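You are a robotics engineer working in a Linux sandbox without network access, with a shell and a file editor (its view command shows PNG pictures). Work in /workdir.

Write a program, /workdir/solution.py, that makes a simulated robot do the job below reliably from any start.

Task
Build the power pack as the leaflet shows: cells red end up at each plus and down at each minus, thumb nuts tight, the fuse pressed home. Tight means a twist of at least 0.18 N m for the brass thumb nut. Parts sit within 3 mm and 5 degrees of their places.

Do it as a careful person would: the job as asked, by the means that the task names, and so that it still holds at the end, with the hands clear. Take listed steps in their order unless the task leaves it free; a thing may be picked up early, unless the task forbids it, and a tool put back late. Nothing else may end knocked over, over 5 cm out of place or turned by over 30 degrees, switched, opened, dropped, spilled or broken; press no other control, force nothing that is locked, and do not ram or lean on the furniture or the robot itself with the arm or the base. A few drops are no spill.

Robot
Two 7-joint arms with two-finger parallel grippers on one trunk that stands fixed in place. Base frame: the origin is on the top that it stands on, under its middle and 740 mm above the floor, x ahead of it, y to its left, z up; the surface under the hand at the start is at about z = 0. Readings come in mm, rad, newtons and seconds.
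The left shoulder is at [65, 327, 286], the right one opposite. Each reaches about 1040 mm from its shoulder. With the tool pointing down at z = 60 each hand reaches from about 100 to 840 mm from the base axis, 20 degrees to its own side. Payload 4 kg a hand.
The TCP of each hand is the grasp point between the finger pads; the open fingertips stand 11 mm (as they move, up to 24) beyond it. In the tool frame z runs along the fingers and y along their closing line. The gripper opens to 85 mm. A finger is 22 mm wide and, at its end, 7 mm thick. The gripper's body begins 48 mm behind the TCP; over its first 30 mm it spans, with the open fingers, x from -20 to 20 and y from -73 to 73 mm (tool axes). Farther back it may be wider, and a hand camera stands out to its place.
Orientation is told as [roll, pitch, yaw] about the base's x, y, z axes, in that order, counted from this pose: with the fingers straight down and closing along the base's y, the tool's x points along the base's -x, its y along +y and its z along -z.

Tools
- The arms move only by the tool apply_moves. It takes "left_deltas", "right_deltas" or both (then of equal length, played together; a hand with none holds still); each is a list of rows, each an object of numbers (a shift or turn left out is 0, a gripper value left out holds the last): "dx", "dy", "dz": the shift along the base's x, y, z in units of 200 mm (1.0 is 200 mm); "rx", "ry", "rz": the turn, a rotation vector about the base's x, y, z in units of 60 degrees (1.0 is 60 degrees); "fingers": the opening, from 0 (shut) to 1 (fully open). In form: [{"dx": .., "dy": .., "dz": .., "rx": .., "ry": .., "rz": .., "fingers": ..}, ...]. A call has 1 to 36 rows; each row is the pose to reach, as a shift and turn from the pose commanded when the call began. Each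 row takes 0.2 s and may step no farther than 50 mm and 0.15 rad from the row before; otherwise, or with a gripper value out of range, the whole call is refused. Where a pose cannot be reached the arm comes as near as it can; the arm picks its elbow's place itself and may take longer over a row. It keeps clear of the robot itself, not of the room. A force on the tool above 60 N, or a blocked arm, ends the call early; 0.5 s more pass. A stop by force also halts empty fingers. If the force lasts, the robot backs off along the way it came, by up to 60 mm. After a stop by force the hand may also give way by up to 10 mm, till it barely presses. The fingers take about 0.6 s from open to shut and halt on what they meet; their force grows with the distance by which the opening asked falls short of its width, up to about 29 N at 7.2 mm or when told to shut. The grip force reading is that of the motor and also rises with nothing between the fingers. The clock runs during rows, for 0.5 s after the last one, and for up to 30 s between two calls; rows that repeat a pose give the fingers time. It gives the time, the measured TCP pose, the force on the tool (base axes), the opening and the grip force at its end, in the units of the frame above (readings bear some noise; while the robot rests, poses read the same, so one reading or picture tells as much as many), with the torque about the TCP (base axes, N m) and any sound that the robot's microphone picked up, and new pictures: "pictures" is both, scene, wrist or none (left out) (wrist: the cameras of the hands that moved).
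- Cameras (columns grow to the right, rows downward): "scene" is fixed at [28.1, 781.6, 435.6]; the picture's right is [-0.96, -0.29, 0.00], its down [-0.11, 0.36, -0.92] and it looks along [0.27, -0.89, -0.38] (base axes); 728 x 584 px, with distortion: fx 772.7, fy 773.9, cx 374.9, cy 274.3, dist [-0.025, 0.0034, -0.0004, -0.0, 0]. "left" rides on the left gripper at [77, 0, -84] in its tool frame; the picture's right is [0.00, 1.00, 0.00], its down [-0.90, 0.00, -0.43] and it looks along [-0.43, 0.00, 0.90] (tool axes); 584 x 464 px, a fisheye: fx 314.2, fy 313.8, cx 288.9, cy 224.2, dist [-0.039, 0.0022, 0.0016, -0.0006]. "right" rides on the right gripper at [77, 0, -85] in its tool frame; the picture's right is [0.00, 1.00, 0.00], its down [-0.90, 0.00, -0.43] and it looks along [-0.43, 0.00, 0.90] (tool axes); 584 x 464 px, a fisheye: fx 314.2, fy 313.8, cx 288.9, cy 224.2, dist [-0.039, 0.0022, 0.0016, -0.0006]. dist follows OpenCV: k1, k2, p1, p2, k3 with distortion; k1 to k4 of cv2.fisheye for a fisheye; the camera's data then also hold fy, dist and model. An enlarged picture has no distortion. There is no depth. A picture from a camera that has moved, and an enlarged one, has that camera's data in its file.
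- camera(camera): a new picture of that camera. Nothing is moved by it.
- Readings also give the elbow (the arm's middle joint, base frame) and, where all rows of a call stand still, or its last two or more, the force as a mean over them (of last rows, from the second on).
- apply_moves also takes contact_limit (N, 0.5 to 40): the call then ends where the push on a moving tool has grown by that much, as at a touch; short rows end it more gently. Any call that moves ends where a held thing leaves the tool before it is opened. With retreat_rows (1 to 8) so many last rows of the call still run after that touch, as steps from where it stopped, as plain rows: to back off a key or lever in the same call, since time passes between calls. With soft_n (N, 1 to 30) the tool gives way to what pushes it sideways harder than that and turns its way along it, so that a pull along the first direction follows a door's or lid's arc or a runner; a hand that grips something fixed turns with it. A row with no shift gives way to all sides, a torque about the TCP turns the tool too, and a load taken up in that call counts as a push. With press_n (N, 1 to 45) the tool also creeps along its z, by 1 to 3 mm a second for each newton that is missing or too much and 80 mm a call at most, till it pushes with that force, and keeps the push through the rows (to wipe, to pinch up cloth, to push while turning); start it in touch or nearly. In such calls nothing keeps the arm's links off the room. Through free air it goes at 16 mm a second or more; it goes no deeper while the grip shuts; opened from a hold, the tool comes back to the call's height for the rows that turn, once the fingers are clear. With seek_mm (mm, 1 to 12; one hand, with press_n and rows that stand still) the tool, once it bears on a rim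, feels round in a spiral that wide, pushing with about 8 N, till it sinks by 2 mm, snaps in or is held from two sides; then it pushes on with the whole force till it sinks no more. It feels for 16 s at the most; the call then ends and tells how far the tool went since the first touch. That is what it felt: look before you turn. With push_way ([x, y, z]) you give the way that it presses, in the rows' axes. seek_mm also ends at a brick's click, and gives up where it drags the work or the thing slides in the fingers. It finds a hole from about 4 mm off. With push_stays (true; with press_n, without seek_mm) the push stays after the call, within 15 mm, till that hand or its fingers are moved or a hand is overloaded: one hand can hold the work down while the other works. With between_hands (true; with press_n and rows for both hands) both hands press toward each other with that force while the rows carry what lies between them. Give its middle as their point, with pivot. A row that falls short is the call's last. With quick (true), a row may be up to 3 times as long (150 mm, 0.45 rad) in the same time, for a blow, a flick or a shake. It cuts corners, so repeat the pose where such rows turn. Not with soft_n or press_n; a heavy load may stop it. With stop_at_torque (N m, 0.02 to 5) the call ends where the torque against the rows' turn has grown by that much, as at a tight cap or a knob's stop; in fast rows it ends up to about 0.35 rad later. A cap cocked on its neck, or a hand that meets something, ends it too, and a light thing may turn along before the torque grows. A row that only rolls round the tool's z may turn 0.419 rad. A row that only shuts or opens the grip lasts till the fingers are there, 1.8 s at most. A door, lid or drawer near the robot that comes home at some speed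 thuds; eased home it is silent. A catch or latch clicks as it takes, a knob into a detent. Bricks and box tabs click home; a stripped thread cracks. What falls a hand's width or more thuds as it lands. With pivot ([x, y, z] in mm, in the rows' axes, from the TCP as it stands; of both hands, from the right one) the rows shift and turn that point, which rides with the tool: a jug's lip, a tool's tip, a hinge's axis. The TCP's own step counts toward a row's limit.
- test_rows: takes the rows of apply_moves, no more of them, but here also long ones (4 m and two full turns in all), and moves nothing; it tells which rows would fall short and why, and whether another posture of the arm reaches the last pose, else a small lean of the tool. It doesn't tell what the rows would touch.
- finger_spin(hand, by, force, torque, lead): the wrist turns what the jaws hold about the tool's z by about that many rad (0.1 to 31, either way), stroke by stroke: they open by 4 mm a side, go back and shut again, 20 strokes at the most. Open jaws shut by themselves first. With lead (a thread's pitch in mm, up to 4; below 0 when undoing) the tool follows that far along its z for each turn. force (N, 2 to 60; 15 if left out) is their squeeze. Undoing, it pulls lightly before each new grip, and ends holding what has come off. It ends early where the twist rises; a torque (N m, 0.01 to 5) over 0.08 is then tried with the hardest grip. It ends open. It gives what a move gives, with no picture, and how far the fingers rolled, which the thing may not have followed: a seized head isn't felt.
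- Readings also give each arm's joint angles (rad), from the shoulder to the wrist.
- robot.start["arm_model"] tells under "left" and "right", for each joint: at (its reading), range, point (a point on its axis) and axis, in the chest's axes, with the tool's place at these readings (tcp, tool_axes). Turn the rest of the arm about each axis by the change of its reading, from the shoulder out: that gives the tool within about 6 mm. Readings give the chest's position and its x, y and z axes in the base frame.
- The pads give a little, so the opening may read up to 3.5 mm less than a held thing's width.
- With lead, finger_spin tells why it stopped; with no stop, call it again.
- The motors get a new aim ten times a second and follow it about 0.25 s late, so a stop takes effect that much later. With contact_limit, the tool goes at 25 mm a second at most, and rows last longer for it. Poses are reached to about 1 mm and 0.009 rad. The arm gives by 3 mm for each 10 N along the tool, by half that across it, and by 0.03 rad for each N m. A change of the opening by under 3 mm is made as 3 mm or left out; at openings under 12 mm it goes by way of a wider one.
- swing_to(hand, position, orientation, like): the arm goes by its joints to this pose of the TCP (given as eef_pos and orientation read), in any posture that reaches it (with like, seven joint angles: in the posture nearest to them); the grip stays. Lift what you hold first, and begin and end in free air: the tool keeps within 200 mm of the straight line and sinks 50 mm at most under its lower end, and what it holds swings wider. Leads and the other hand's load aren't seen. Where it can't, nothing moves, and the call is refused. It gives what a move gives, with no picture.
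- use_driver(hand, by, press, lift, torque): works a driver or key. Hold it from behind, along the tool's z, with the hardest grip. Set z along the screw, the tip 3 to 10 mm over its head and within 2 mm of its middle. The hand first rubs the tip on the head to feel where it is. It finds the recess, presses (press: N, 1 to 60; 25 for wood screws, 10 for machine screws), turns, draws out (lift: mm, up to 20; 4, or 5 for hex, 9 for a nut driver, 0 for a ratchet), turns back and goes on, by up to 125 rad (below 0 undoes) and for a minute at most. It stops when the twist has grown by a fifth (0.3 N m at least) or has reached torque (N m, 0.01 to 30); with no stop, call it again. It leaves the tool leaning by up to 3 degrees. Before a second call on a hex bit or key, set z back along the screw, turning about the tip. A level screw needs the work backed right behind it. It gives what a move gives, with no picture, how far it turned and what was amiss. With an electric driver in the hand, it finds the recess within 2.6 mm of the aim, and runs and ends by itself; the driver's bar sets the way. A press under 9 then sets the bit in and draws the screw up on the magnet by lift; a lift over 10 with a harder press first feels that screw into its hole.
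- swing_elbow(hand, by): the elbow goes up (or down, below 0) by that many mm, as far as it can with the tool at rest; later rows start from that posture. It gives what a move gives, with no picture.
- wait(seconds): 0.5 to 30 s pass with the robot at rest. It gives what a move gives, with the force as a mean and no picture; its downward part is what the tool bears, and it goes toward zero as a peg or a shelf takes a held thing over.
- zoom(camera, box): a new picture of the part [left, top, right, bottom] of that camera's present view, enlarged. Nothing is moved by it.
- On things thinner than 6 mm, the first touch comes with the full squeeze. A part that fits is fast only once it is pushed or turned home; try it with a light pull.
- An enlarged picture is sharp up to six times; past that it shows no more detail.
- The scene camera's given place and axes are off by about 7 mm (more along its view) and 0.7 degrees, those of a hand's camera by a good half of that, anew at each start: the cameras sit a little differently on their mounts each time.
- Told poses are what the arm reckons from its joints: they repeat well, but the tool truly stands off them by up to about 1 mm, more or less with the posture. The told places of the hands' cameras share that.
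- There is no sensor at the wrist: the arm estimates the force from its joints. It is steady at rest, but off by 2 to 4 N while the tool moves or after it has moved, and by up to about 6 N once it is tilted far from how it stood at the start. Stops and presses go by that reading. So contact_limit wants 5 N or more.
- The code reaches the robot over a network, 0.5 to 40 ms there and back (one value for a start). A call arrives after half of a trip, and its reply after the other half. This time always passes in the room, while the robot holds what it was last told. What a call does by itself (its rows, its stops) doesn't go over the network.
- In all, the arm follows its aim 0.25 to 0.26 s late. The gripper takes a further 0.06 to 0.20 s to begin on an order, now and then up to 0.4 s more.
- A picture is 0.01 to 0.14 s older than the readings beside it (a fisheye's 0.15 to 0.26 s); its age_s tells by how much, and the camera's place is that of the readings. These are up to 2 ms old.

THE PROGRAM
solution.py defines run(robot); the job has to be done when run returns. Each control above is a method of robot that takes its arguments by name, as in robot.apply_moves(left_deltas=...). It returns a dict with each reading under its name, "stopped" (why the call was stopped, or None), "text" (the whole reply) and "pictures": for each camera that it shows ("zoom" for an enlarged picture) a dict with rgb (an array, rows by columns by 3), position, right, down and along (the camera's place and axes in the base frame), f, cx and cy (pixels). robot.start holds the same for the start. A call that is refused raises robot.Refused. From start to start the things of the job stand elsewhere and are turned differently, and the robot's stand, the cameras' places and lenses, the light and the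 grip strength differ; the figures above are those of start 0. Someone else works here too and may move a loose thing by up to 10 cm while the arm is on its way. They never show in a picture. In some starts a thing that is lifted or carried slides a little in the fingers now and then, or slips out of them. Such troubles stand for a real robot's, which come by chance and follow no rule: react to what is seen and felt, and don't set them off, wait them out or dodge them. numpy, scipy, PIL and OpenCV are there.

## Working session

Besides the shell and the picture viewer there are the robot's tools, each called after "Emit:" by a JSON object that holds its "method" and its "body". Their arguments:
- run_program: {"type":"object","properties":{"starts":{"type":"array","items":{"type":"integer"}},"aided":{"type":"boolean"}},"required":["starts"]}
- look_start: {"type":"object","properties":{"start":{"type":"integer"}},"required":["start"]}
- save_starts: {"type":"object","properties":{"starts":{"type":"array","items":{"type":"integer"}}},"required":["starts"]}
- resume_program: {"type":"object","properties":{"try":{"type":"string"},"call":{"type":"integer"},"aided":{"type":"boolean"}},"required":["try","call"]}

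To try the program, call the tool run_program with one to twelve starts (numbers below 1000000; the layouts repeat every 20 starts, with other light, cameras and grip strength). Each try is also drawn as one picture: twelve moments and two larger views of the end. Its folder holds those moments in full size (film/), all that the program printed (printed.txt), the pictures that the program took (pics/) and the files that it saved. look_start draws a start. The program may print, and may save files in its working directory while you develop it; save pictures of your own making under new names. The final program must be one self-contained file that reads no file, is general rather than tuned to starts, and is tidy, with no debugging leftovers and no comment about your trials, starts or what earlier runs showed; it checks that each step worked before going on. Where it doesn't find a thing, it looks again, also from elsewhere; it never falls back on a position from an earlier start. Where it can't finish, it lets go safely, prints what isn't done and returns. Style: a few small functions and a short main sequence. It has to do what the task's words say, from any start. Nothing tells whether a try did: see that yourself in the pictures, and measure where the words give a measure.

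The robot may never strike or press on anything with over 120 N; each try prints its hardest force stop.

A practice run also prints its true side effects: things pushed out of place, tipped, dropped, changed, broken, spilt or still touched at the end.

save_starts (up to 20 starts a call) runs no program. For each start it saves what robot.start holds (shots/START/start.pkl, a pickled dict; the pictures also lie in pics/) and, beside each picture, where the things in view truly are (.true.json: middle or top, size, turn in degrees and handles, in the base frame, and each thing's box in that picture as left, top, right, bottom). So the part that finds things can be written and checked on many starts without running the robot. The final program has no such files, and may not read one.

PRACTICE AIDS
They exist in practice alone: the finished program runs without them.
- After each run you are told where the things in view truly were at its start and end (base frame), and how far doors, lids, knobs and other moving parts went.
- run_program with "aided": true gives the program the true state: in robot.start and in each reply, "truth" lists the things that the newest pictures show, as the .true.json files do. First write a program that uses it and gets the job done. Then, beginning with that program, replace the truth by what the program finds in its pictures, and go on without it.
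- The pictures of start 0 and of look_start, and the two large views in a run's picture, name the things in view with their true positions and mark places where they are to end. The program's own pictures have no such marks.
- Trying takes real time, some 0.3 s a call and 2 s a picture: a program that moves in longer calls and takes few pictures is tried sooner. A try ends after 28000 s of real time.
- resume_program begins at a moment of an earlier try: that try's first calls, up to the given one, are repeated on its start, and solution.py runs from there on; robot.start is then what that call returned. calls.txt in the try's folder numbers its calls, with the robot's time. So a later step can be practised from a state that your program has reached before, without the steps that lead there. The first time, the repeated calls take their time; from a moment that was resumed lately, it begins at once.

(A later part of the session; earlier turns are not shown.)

View /workdir/dev/scenes0.png

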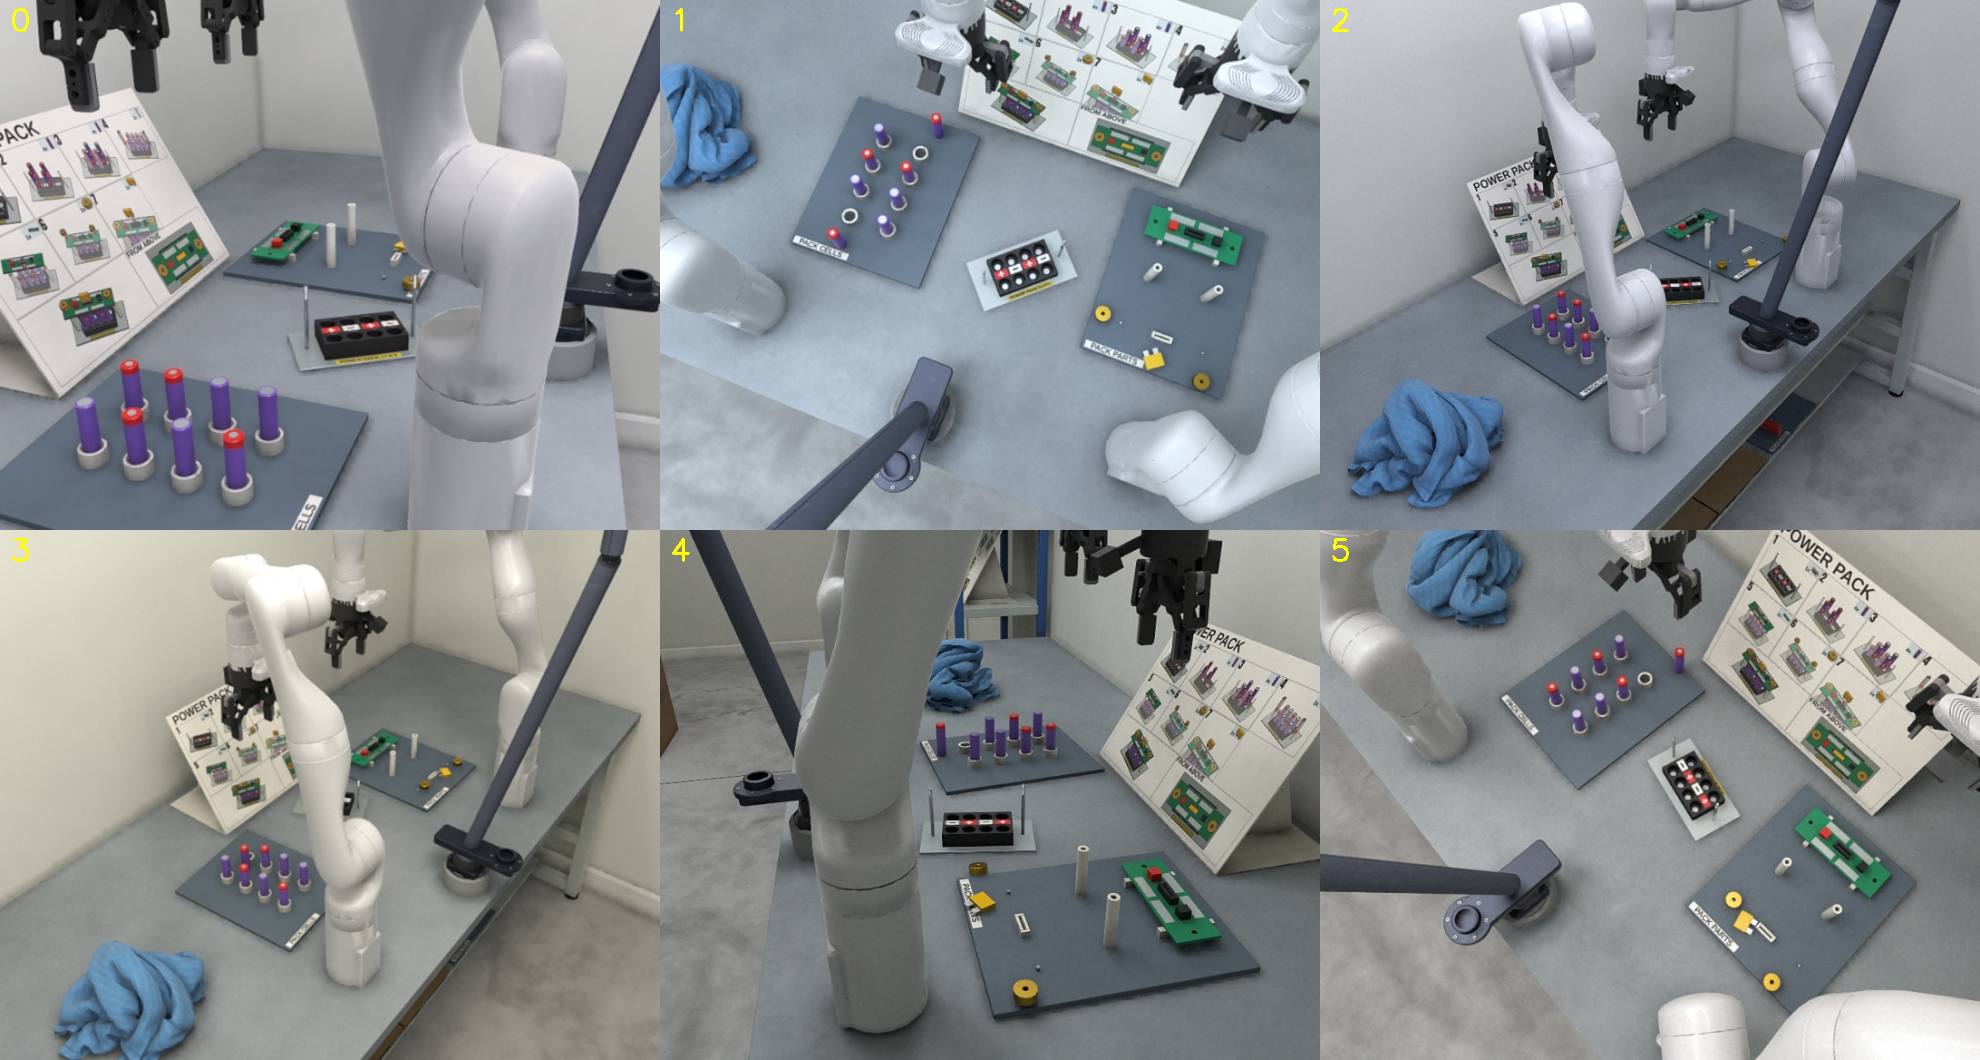

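View /workdir/dev/scenes1.png

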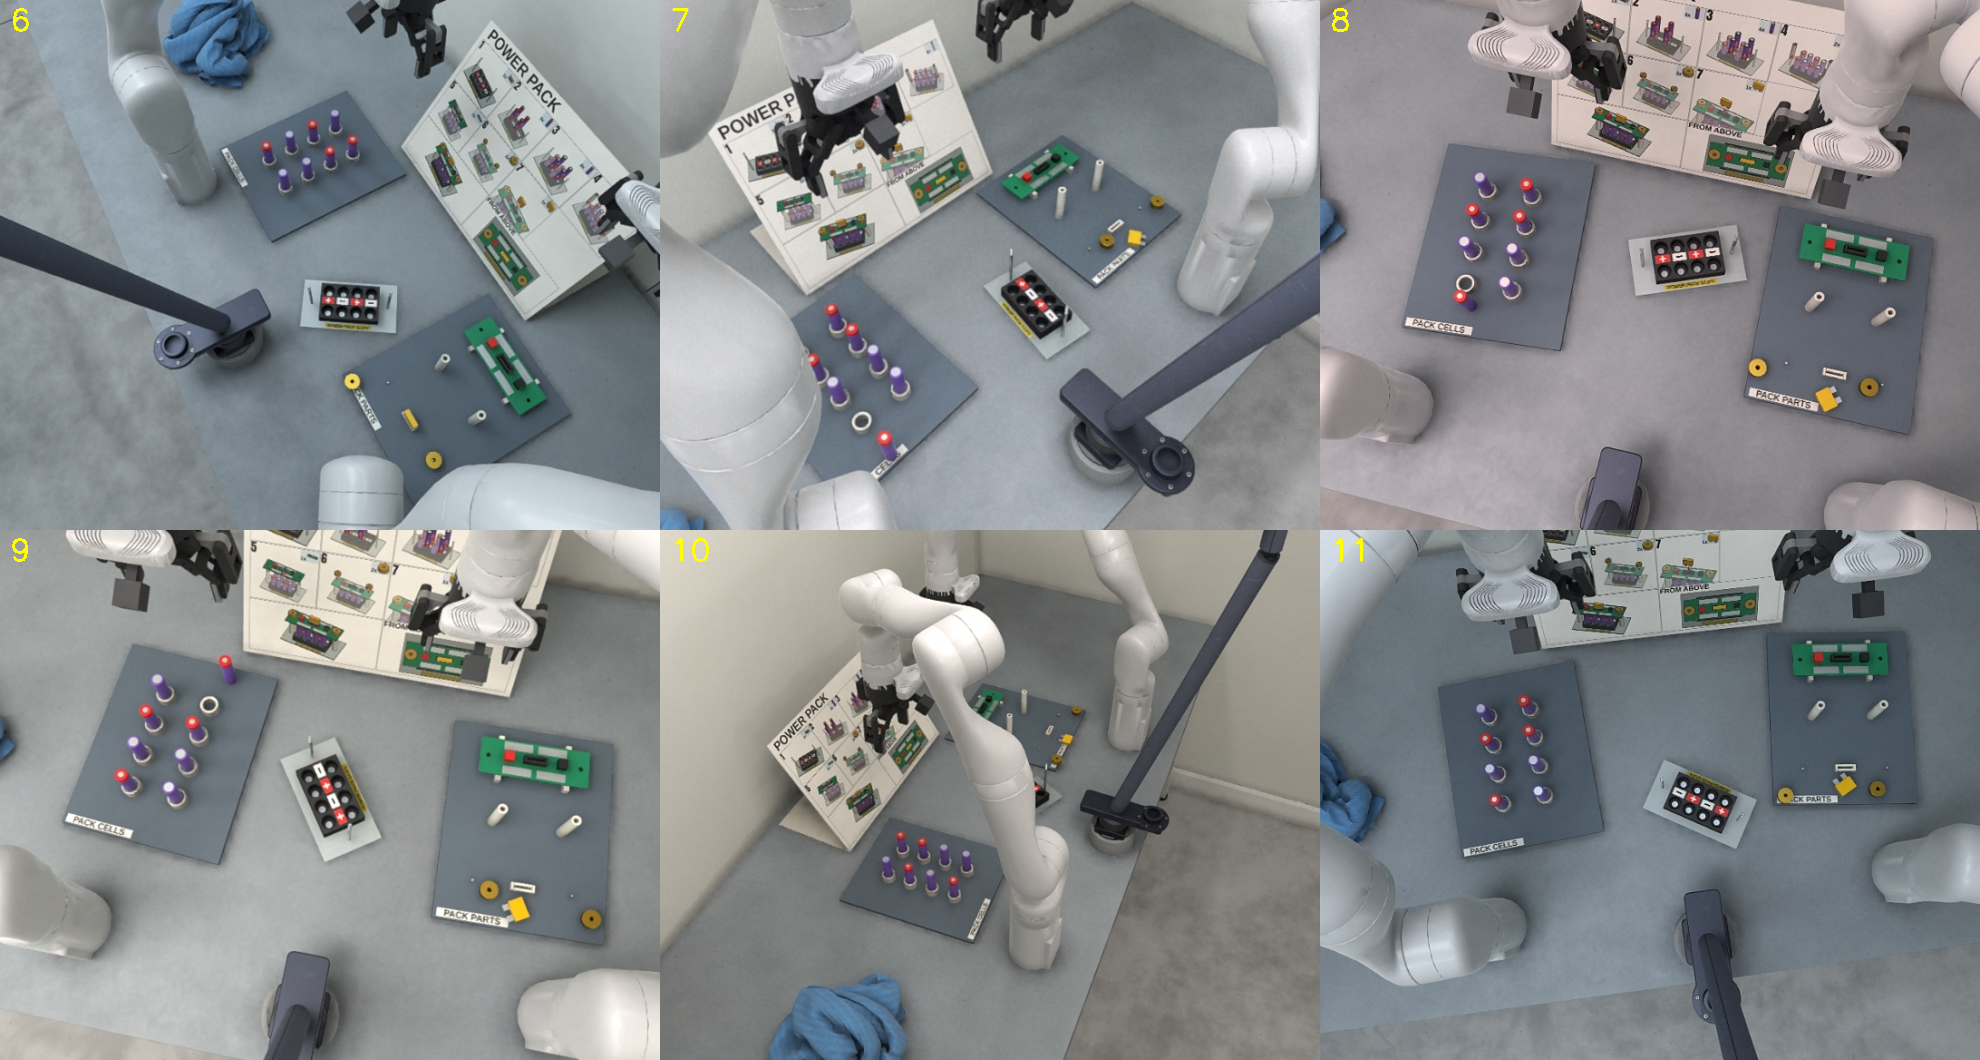

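View /workdir/dev/scenes2.png

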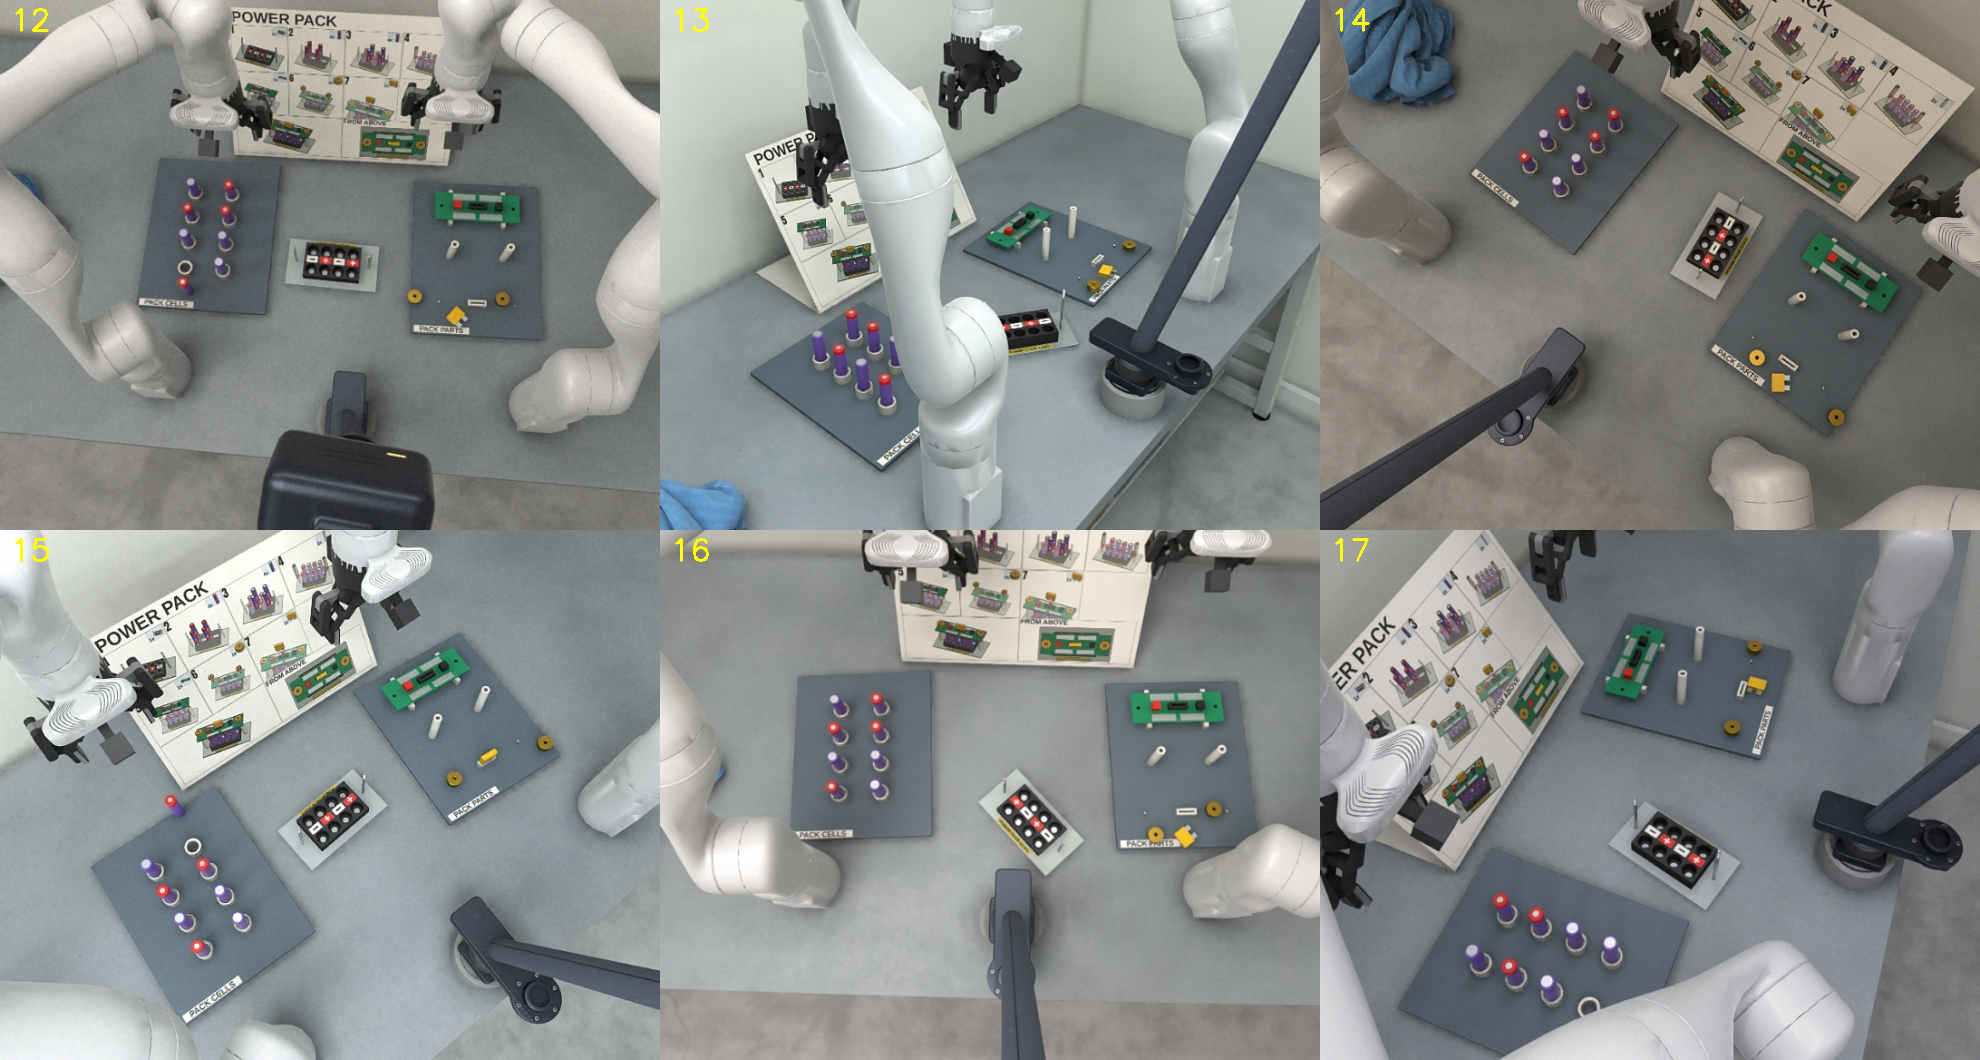

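```bash
cd /workdir; cat > solution.py <<'E'
import numpy as np, cv2
from scipy.spatial.transform import Rotation as Rot
def save(n,p): cv2.imwrite(n+'.png',p['rgb'][:,:,::-1])
def run(robot):
    r=robot.swing_to(hand='left',position=[350,330,300],orientation=[0,0,0])
    print(r['text'])
    r=robot.swing_to(hand='right',position=[350,-330,300],orientation=[0,0,0])
    print(r['text'])
    r=robot.camera(camera='scene'); print(r['text']); print(r.keys())
    save('sc',r['pictures']['scene'])
    for i,b in enumerate([[250,0,380,104],[370,0,510,112],[250,70,380,174],[370,80,510,192]]):
        r=robot.zoom(camera='scene',box=b)
        print(r['text'],{a:(b if a!='rgb' else b.shape) for a,b in r['pictures']['zoom'].items()})
        save(f'z{i}',r['pictures']['zoom'])
E
```

```text
(no output)
```

Emit:
{"method": "run_program", "body": {"starts": [12], "aided": true}}

```text
start 12: the program ran to its end; ended at 6 s after 7 calls; force stops 0; side effects: none; picture: runs/003_start12/film.png
truly, at the start (base frame, mm): power pack chassis middle [286.0, 50.0, 45.0], turned 89.0 degrees; pack cell middle [210.0, 308.0, 41.0], turned -148.0 degrees; pack cell middle [252.0, 250.0, 41.0], turned -89.0 degrees; pack cell middle [301.0, 321.0, 41.0], turned -89.0 degrees; pack cell middle [302.0, 251.0, 41.0], turned -89.0 degrees; pack cell middle [351.0, 322.0, 41.0], turned -89.0 degrees; pack cell middle [352.0, 252.0, 41.0], turned -89.0 degrees; pack cell middle [401.0, 323.0, 41.0], turned -89.0 degrees; pack cell middle [402.0, 253.0, 41.0], turned -89.0 degrees; contact plate middle [418.0, -213.0, 28.0], turned -88.0 degrees; spacer tube middle [321.0, -167.0, 42.0], turned -88.0 degrees; spacer tube middle [325.0, -267.0, 42.0], turned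 -88.0 degrees; brass thumb nut middle [234.0, -105.0, 16.0], turned -8.0 degrees; brass thumb nut middle [244.0, -265.0, 16.0], turned 20.0 degrees; yellow fuse middle [204.0, -185.0, 13.0], turned 142.0 degrees; pack cells board middle [326.0, 287.0, 12.0], turned -89.0 degrees
truly, at the end (base frame, mm): power pack chassis middle [286.0, 50.0, 45.0], turned 89.0 degrees; pack cell middle [210.0, 308.0, 41.0], turned -148.0 degrees; pack cell middle [252.0, 250.0, 41.0], turned -89.0 degrees; pack cell middle [301.0, 321.0, 41.0], turned -89.0 degrees; pack cell middle [302.0, 251.0, 41.0], turned -89.0 degrees; pack cell middle [351.0, 322.0, 41.0], turned -89.0 degrees; pack cell middle [352.0, 252.0, 41.0], turned -89.0 degrees; pack cell middle [401.0, 323.0, 41.0], turned -89.0 degrees; pack cell middle [402.0, 253.0, 41.0], turned -89.0 degrees; contact plate middle [418.0, -213.0, 28.0], turned -88.0 degrees; spacer tube middle [321.0, -167.0, 42.0], turned -88.0 degrees; spacer tube middle [325.0, -267.0, 42.0], turned -88.0 degrees; brass thumb nut middle [234.0, -105.0, 16.0], turned -8.0 degrees; brass thumb nut middle [244.0, -265.0, 16.0], turned 20.0 degrees; yellow fuse middle [204.0, -185.0, 13.0], turned 142.0 degrees; pack cells board middle [326.0, 287.0, 12.0], turned -89.0 degrees
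_gripper_force: 0.2
left_joint angles: [-1.196, 0.625, -1.878, 1.88, 0.592, 1.494, 2.342]
left_elbow: [136.0, 559.1, 630.7]
right_eef_pos: [445.5, -115.6, 285.6]
right_orientation: [0.001, 0.0, 0.0]
right_force: [0.0, -0.1, 0.1]
right_moment: [0.02, 0.01, 0.0]
right_grip_width: 85.1
right_gripper_force: 0.1
right_joint angles: [0.094, 0.4, -0.602, 1.503, 0.23, 1.309, 2.423]
right_elbow: [221.0, -321.1, 675.0]
chest position: [0.0, -0.1, 285.9]
chest axes: [[1.0, 0.0001, 0.0], [-0.0001, 1.0, 0.0], [0.0, 0.0, 1.0]]
time: 6.1
left_eef_pos: [349.8, 329.8, 300.3]
left_orientation: [0.0, 0.002, -0.001]
left_force: [-1.9, -0.2, -1.5]
left_moment: [-0.01, -0.39, -0.06]
left_grip_width: 85.1
left_gripper_force: 0.1
left_joint angles: [-1.192, 0.623, -1.874, 1.878, 0.592, 1.494, 2.342]
left_elbow: [136.0, 559.1, 630.7]
right_eef_pos: [349.8, -330.3, 300.5]
right_orientation: [-0.002, -0.004, -0.002]
right_force: [1.2, -1.4, -0.5]
right_moment: [0.23, 0.3, -0.1]
right_grip_width: 85.1
right_gripper_force: 0.1
right_joint angles: [-1.201, 0.62, -1.88, 1.881, 0.593, 1.489, 2.342]
right_elbow: [133.9, -558.0, 631.9]
chest position: [0.0, -0.1, 285.9]
chest axes: [[1.0, 0.0, 0.0], [0.0, 1.0, 0.0], [0.0, 0.0, 1.0]]
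taken
dict_keys(['stopped', 'text', 'taken', 'truth', 'pictures'])
5.56 times; it has an f, cx and cy of its own {'position': array([-112.9,    4.2, 1307.8]), 'right': array([ 0.0979, -0.9952,  0.    ]), 'down': array([-0.9409, -0.0925, -0.3259]), 'along': array([ 0.3244,  0.0319, -0.9454]), 'f': 4454.6, 'cx': 697.7, 'cy': 1526.8, 'age_s': 0.028, 'rgb': (581, 728, 3)}
5.16 times; it has an f, cx and cy of its own {'position': array([-112.9,    4.2, 1307.8]), 'right': array([ 0.0979, -0.9952,  0.    ]), 'down': array([-0.9409, -0.0925, -0.3259]), 'along': array([ 0.3244,  0.0319, -0.9454]), 'f': 4139.4, 'cx': 26.6, 'cy': 1418.7, 'age_s': 0.022, 'rgb': (581, 728, 3)}
5.58 times; it has an f, cx and cy of its own {'position': array([-112.9,    4.2, 1307.8]), 'right': array([ 0.0979, -0.9952,  0.    ]), 'down': array([-0.9409, -0.0925, -0.3259]), 'along': array([ 0.3244,  0.0319, -0.9454]), 'f': 4469.5, 'cx': 698.6, 'cy': 1139.5, 'age_s': 0.048, 'rgb': (581, 728, 3)}
5.18 times; it has an f, cx and cy of its own {'position': array([-112.9,    4.2, 1307.8]), 'right': array([ 0.0979, -0.9952,  0.    ]), 'down': array([-0.9409, -0.0925, -0.3259]), 'along': array([ 0.3244,  0.0319, -0.9454]), 'f': 4152.2, 'cx': 26.0, 'cy': 1006.6, 'age_s': 0.032, 'rgb': (581, 728, 3)}
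```

```bash
cd /workdir; ls -R runs/003_start12 | head -60; cat runs/003_start12/calls.txt; python3 -c "
import cv2,numpy as np
z=[cv2.imread(f'runs/003_start12/z{i}.png') for i in range(4)]
cv2.imwrite('dev/v.png',np.vstack([np.hstack(z[:2]),np.hstack(z[2:])]))"
```

```text
runs/003_start12:
calls.txt
film
film.png
pics
printed.txt
sc.png
solution.py
z0.png
z1.png
z2.png
z3.png

runs/003_start12/film:
00_0s.png
01_0s.png
02_6s.png
03_6s.png
04_6s.png
05_6s.png
06_6s.png
07_6s.png
08_6s.png
09_6s.png
10_6s.png
11_6s.png

runs/003_start12/pics:
000_left.json
000_left.png
000_right.json
000_right.png
000_scene.json
000_scene.png
004_scene.json
004_scene.png
005_zoom.json
005_zoom.png
006_zoom.json
006_zoom.png
007_zoom.json
007_zoom.png
008_zoom.json
008_zoom.png
1 2.2 s swing_to
2 6.1 s swing_to
3 6.2 s camera
4 6.2 s zoom
5 6.3 s zoom
6 6.3 s zoom
7 6.4 s zoom
```

View /workdir/dev/v.png

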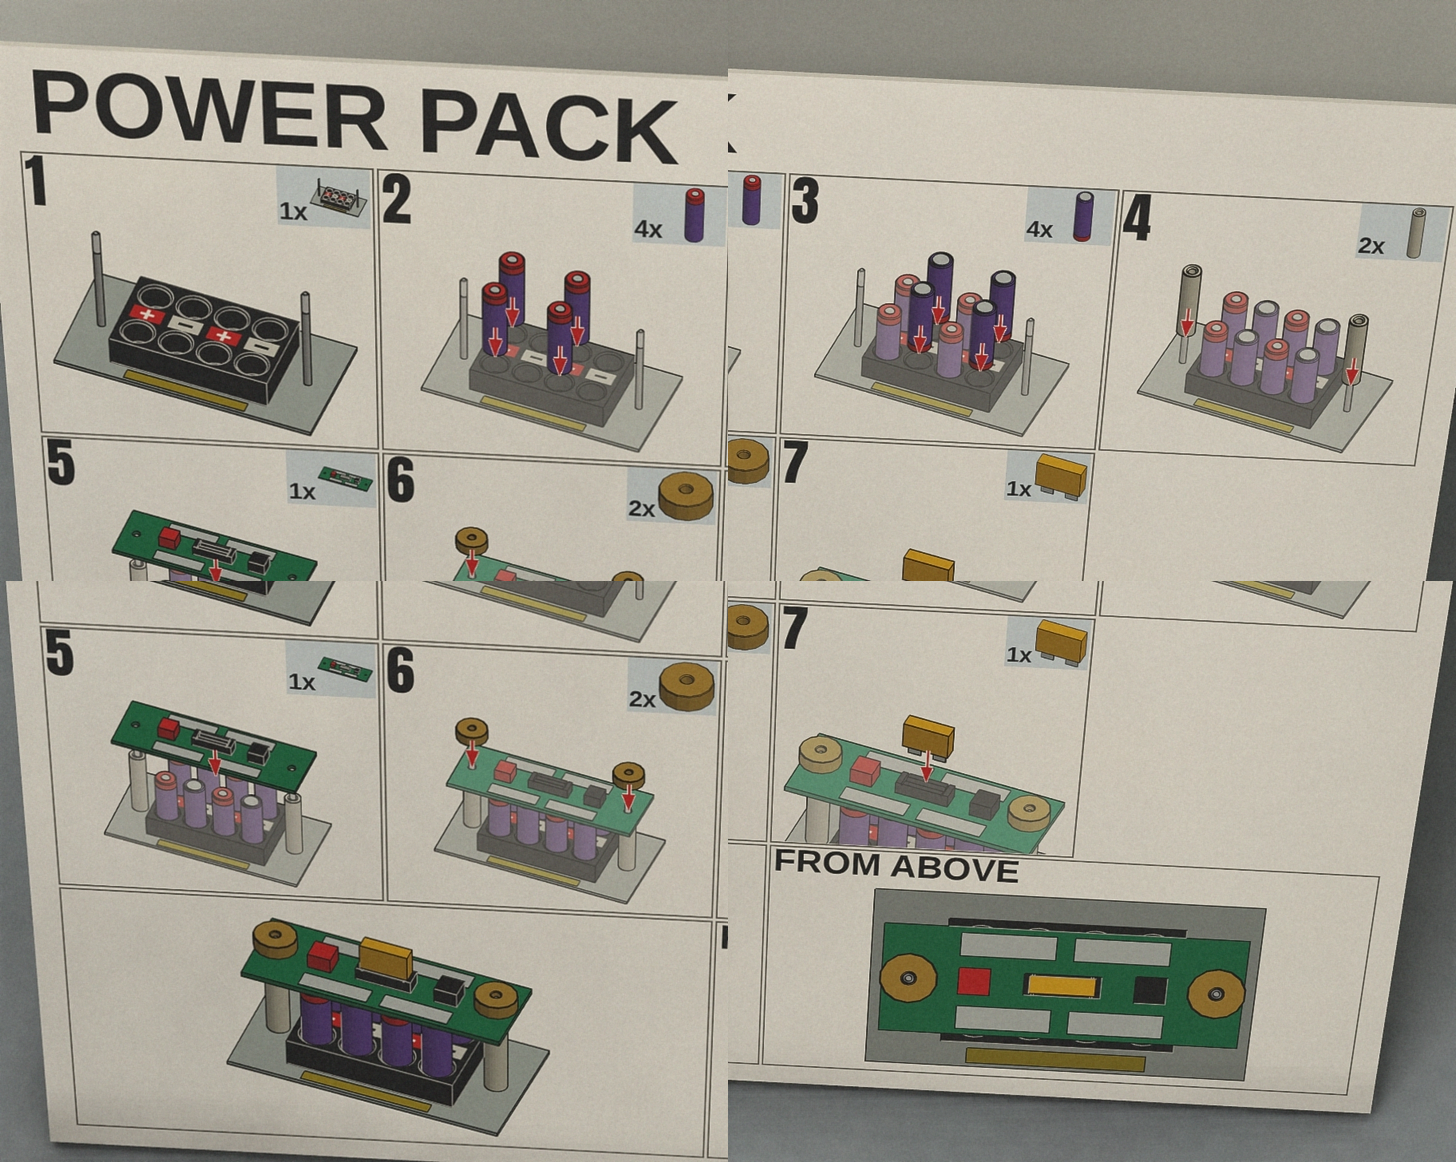

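```bash
cd /workdir; cat > dev/lib0.py <<'E'
import numpy as np, cv2, pickle, time
from scipy.spatial.transform import Rotation as Rot
R0=np.diag([-1.,1,-1])
def save(n,p): cv2.imwrite(n+'.png',p['rgb'][:,:,::-1])
def ori(yaw=0,tilt=0): return Rot.from_euler('z',yaw,degrees=True).as_matrix()@Rot.from_euler('y',tilt,degrees=True).as_matrix()@R0
LOG=[]
class Arm:
    def __init__(s,robot,name):
        s.robot=robot; s.name=name; s.take(robot.start)
    def take(s,r):
        s.r=r
        s.p=np.array(r[s.name+'_eef_pos'],float)
        s.R=Rot.from_euler('xyz',r[s.name+'_orientation']).as_matrix()@R0
        s.w=r[s.name+'_grip_width']; s.F=np.array(r[s.name+'_force'])
        return r
    def rows(s,p,R,step=40,fingers=None,hold=0):
        d=np.array(p,float)-s.p; w=Rot.from_matrix(R@s.R.T).as_rotvec()
        n=int(max(1,np.ceil(np.linalg.norm(d)/step),np.ceil(np.linalg.norm(w)/0.14)))
        out=[]
        for k in list(range(1,n+1))+[n]*hold:
            a=d*k/n/200; b=w*k/n/(np.pi/3)
            row=dict(dx=a[0],dy=a[1],dz=a[2],rx=b[0],ry=b[1],rz=b[2])
            if fingers is not None: row['fingers']=fingers/85
            out.append({k:float(v) for k,v in row.items()})
        return out
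    def go(s,p,R=None,step=40,fingers=None,hold=0,**kw):
        R=s.R if R is None else R
        r=s.take(s.robot.apply_moves(**{s.name+'_deltas':s.rows(p,R,step,fingers,hold)},**kw))
        print(f"{r['time']:.1f} {s.name} go",np.round(p,1),'err',np.round(s.p-p,1),np.round(Rot.from_matrix(s.R@R.T).as_rotvec(),3),'F',s.F,'w',s.w,r[s.name+'_gripper_force'],r['stopped'] or '',r.get('sound',''))
        return r
    def grip(s,w):
        r=s.take(s.robot.apply_moves(**{s.name+'_deltas':[{'fingers':w/85}]}))
        print(f"{r['time']:.1f} {s.name} grip",w,'->',s.w,r[s.name+'_gripper_force'],s.p,'F',s.F)
        return r
    def pic(s,tag):
        r=s.robot.camera(camera=s.name); p=r['pictures'][s.name]; s.last=p
        LOG.append(dict(tag=tag,pic=p,p=s.p,R=s.R,hand=s.name,w=s.w,truth=r.get('truth'))); return p
    def zoom(s,tag,P,half):
        u=project(s.last,P)
        box=[u[0]-half,u[1]-half*464/584,u[0]+half,u[1]+half*464/584]
        r=s.robot.zoom(camera=s.name,box=[float(b) for b in box]); p=r['pictures']['zoom']
        print(tag,np.round(box),r['text'],{a:(b if a!='rgb' else b.shape) for a,b in p.items()})
        LOG.append(dict(tag=tag,pic=p,p=s.p,R=s.R,hand=s.name,w=s.w,truth=r.get('truth'))); save(tag,p); return p
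def project(c,P):
    d=np.asarray(P,float)-c['position']; x=d@c['right']; y=d@c['down']; z=d@c['along']
    if c.get('model')=='fisheye':
        r=np.hypot(x,y)+1e-9; t=np.arctan2(r,z); k=c['dist']; td=t*(1+k[0]*t**2+k[1]*t**4+k[2]*t**6+k[3]*t**8)
        return np.stack([c['f']*x/r*td+c['cx'],c['fy']*y/r*td+c['cy']],-1)
    return np.stack([c['f']*x/z+c['cx'],c.get('fy',c['f'])*y/z+c['cy']],-1)
def dump(): pickle.dump(LOG,open('log.pkl','wb'))
def things(r,name): return [t for t in r['truth'] if name in t['name']]
E
cat dev/lib0.py > solution.py; cat >> solution.py <<'E'
def run(robot):
    print(type(robot.start['truth']), str(robot.start['truth'])[:300])
    L=Arm(robot,'left'); Rr=Arm(robot,'right')
    Rr.go([330,-300,260],ori())
    L.go([340,50,200],ori()); L.go([340,50,200],ori())
    save('l0',L.pic('l0')); print(L.last['position'],L.p)
    C=np.array([286,50,20.])
    L.zoom('ch_top',C,130)
    L.zoom('ch_top2',C+[0,20,0],50)
    L.go([310,50,130],ori()); 
    L.go([290,200,150],ori(-90,-20));L.pic('l1')
    L.zoom('stud',C+[0,66,55],49)
    L.go([330,290,170],ori(0,0));L.pic('l2')
    L.zoom('cell',[301,321,50],60)
    L.zoom('cup',[251,320,20],50)
    L.grip(0); save('closed',L.pic('closed'))
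    Rr.go([290,-185,130],ori()); save('r0',Rr.pic('r0'))
    Rr.zoom('fuse',[204,-185,13],55)
    Rr.zoom('nut',[244,-265,16],50)
    Rr.zoom('slot',[227,-221,12],50)
    Rr.zoom('tube',[321,-167,60],60)
    Rr.go([470,-213,180],ori()); Rr.pic('r1')
    Rr.zoom('plate',[418,-213,24],120)
    Rr.zoom('plate2',[418,-213,24],50)
    dump()
E
```

```text
(no output)
```

Emit:
{"method": "run_program", "body": {"starts": [12], "aided": true}}

```text
start 12: the program ran to its end; ended at 17 s after 26 calls; force stops 0; side effects: none; picture: runs/004_start12/film.png
truly, at the start (base frame, mm): power pack chassis middle [286.0, 50.0, 45.0], turned 89.0 degrees; pack cell middle [210.0, 308.0, 41.0], turned -148.0 degrees; pack cell middle [252.0, 250.0, 41.0], turned -89.0 degrees; pack cell middle [301.0, 321.0, 41.0], turned -89.0 degrees; pack cell middle [302.0, 251.0, 41.0], turned -89.0 degrees; pack cell middle [351.0, 322.0, 41.0], turned -89.0 degrees; pack cell middle [352.0, 252.0, 41.0], turned -89.0 degrees; pack cell middle [401.0, 323.0, 41.0], turned -89.0 degrees; pack cell middle [402.0, 253.0, 41.0], turned -89.0 degrees; contact plate middle [418.0, -213.0, 28.0], turned -88.0 degrees; spacer tube middle [321.0, -167.0, 42.0], turned -88.0 degrees; spacer tube middle [325.0, -267.0, 42.0], turned -88.0 degrees; brass thumb nut middle [234.0, -105.0, 16.0], turned -8.0 degrees; brass thumb nut middle [244.0, -265.0, 16.0], turned 20.0 degrees; yellow fuse middle [204.0, -185.0, 13.0], turned 142.0 degrees; pack cells board middle [326.0, 287.0, 12.0], turned -89.0 degrees
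truly, at the end (base frame, mm): power pack chassis middle [286.0, 50.0, 45.0], turned 89.0 degrees; pack cell middle [210.0, 308.0, 41.0], turned -148.0 degrees; pack cell middle [252.0, 250.0, 41.0], turned -89.0 degrees; pack cell middle [301.0, 321.0, 41.0], turned -89.0 degrees; pack cell middle [302.0, 251.0, 41.0], turned -89.0 degrees; pack cell middle [351.0, 322.0, 41.0], turned -89.0 degrees; pack cell middle [352.0, 252.0, 41.0], turned -89.0 degrees; pack cell middle [401.0, 323.0, 41.0], turned -89.0 degrees; pack cell middle [402.0, 253.0, 41.0], turned -89.0 degrees; contact plate middle [418.0, -213.0, 28.0], turned -88.0 degrees; spacer tube middle [321.0, -167.0, 42.0], turned -88.0 degrees; spacer tube middle [325.0, -267.0, 42.0], turned -88.0 degrees; brass thumb nut middle [234.0, -105.0, 16.0], turned -8.0 degrees; brass thumb nut middle [244.0, -265.0, 16.0], turned 20.0 degrees; yellow fuse middle [204.0, -185.0, 13.0], turned 142.0 degrees; pack cells board middle [326.0, 287.0, 12.0], turned -89.0 degrees
: array([254.6, 290.3, 254.7]), 'right': array([-5.4e-03,  1.0e+00, -6.0e-04]), 'down': array([0.9022, 0.0051, 0.4313]), 'along': array([ 0.4313,  0.0018, -0.9022]), 'f': 1539.6, 'cx': 51.4, 'cy': 1088.7, 'age_s': 0.237, 'rgb': (584, 584, 3)}
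13.5 left grip 0 -> 0.0 26.7 [329.7 290.2 169.7] F [-0.9  0.3  0.9]
15.2 right go [ 290 -185  130] err [ 0.3  0.9 -0.1] [-0.004  0.005 -0.001] F [-1.1 -0.3 -0.1] w 85.1 0.0  
fuse [235.  29. 345. 117.] 4.45 times; it has an f, cx and cy of its own {'position': array([ 213.1, -185.1,  214.6]), 'right': array([ 0.0023,  1.    , -0.0021]), 'down': array([ 0.9042, -0.0011,  0.427 ]), 'along': array([ 0.427 , -0.0029, -0.9042]), 'f': 1398.0, 'cx': 285.8, 'cy': 1061.0, 'age_s': 0.235, 'rgb': (584, 584, 3)}
nut [121. 100. 221. 179.] 4.37 times; it has an f, cx and cy of its own {'position': array([ 213. , -185.1,  214.5]), 'right': array([ 0.0027,  1.    , -0.0019]), 'down': array([ 0.9042, -0.0016,  0.4271]), 'along': array([ 0.4271, -0.0029, -0.9042]), 'f': 1374.5, 'cx': 890.8, 'cy': 723.5, 'age_s': 0.242, 'rgb': (584, 584, 3)}
slot [184.  69. 284. 149.] 5.01 times; it has an f, cx and cy of its own {'position': array([ 212.9, -185.1,  214.4]), 'right': array([ 0.0027,  1.    , -0.0018]), 'down': array([ 0.9041, -0.0016,  0.4272]), 'along': array([ 0.4272, -0.0028, -0.9041]), 'f': 1574.9, 'cx': 609.1, 'cy': 934.9, 'age_s': 0.258, 'rgb': (584, 584, 3)}
tube [260. 229. 380. 324.] 4.56 times; it has an f, cx and cy of its own {'position': array([ 212.9, -185.1,  214.4]), 'right': array([ 0.0025,  1.    , -0.0017]), 'down': array([ 0.9041, -0.0015,  0.4273]), 'along': array([ 0.4273, -0.0026, -0.9041]), 'f': 1433.3, 'cx': 135.6, 'cy': 35.3, 'age_s': 0.232, 'rgb': (584, 584, 3)}
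17.1 right go [ 470 -213  180] err [ 0.4 -0.7 -0.6] [ 0.002 -0.002 -0.001] F [-2.   0.3 -0.5] w 85.1 0.0  
plate [171.  22. 411. 212.] 1.89 times; it has an f, cx and cy of its own {'position': array([ 393. , -215.2,  263.9]), 'right': array([0.0014, 1.    , 0.0021]), 'down': array([ 0.9014, -0.0021,  0.433 ]), 'along': array([ 0.433 ,  0.0012, -0.9014]), 'f': 594.9, 'cx': 285.3, 'cy': 550.7, 'age_s': 0.251, 'rgb': (584, 584, 3)}
plate2 [241.  77. 341. 157.] 5.30 times; it has an f, cx and cy of its own {'position': array([ 392.9, -215.1,  263.9]), 'right': array([0.0013, 1.    , 0.0019]), 'down': array([ 0.9012, -0.0019,  0.4334]), 'along': array([ 0.4334,  0.0011, -0.9012]), 'f': 1665.2, 'cx': 278.1, 'cy': 905.2, 'age_s': 0.235, 'rgb': (584, 584, 3)}
```

```bash
cd /workdir; grep -v times runs/004_start12/printed.txt | cut -c1-200; cat > dev/tile.py <<'E'
import sys,cv2,numpy as np
def tile(ims,cols,size=None,out='/workdir/dev/v.png',labels=None):
    h=max(i.shape[0] for i in ims); w=max(i.shape[1] for i in ims)
    o=[]
    for k,i in enumerate(ims):
        c=np.zeros((h,w,3),np.uint8); c[:i.shape[0],:i.shape[1]]=i
        if size: c=cv2.resize(c,(size,int(size*h/w)),interpolation=cv2.INTER_AREA)
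        if labels: cv2.putText(c,str(labels[k]),(4,16),0,0.55,(0,255,255),1,cv2.LINE_AA)
        o.append(c)
    while len(o)%cols: o.append(np.zeros_like(o[0]))
    cv2.imwrite(out,np.vstack([np.hstack(o[r:r+cols]) for r in range(0,len(o),cols)]))
if __name__=='__main__':
    cols=int(sys.argv[1]); size=int(sys.argv[2]) or None
    tile([cv2.imread(f) for f in sys.argv[3:]],cols,size,labels=[f.split('/')[-1][:-4] for f in sys.argv[3:]])
E
cd runs/004_start12; python3 ../../dev/tile.py 3 0 l0.png ch_top.png ch_top2.png stud.png cell.png closed.png
```

```text
<class 'list'> [{'name': 'power pack chassis', 'centre': [286.0, 50.0, 45.0], 'size': [170.0, 90.0, 89.0], 'yaw': 89.0, 'tilt': 0, 'foot_top_z': [0.0, 89.0]}, {'name': 'pack cell', 'centre': [210.0, 3
1.8 right go [ 330 -300  260] err [-0.8 -0.8  0.1] [ 0.003 -0.005  0.   ] F [-0.8 -2.   0.4] w 85.1 0.0  
3.6 left go [340  50 200] err [-0.4 -0.4 -0.2] [0.002 0.    0.002] F [-1.6  0.6  1.5] w 85.1 0.2  
4.3 left go [340  50 200] err [-0.3  0.   0. ] [0.    0.    0.002] F [-1.7  0.6  1.4] w 85.1 0.1  
[264.7  50.2 285.2] [339.7  50.  200. ]
5.4 left go [310  50 130] err [ 0.2 -0.2  0.4] [-0.003  0.    -0.007] F [-1.1  2.2  0.6] w 85.1 0.1  
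8.4 left go [290 200 150] err [0.6 0.5 0.2] [-0.004 -0.     0.002] F [-0.1  1.4  1. ] w 85.1 0.0  
11.4 left go [330 290 170] err [-0.1  0.2 -0.2] [-0.002 -0.     0.007] F [-0.9  0.3  1. ] w 85.1 0.2  
13.5 left grip 0 -> 0.0 26.7 [329.7 290.2 169.7] F [-0.9  0.3  0.9]
15.2 right go [ 290 -185  130] err [ 0.3  0.9 -0.1] [-0.004  0.005 -0.001] F [-1.1 -0.3 -0.1] w 85.1 0.0  
17.1 right go [ 470 -213  180] err [ 0.4 -0.7 -0.6] [ 0.002 -0.002 -0.001] F [-2.   0.3 -0.5] w 85.1 0.0  
```

View /workdir/dev/v.png

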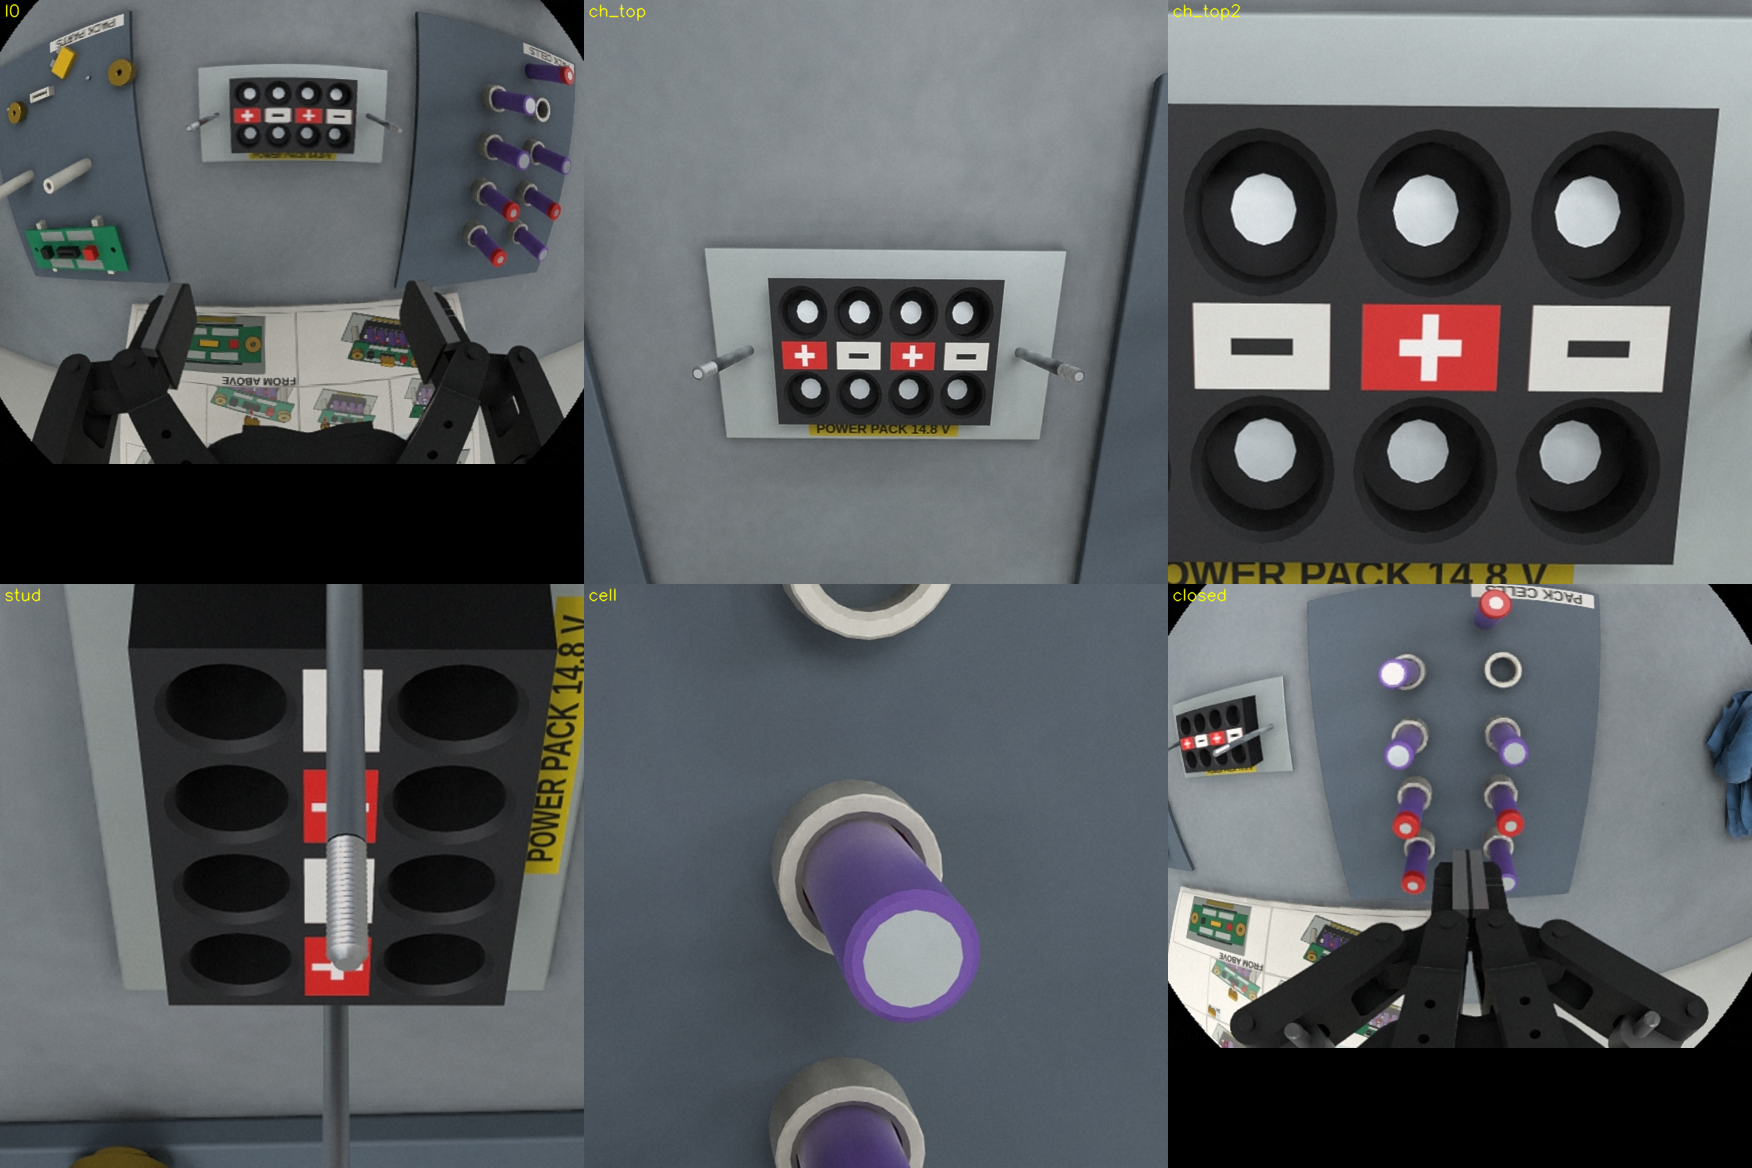

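```bash
cd /workdir/runs/004_start12; python3 ../../dev/tile.py 3 520 fuse.png nut.png slot.png tube.png plate.png plate2.png
```

```text
(no output)
```

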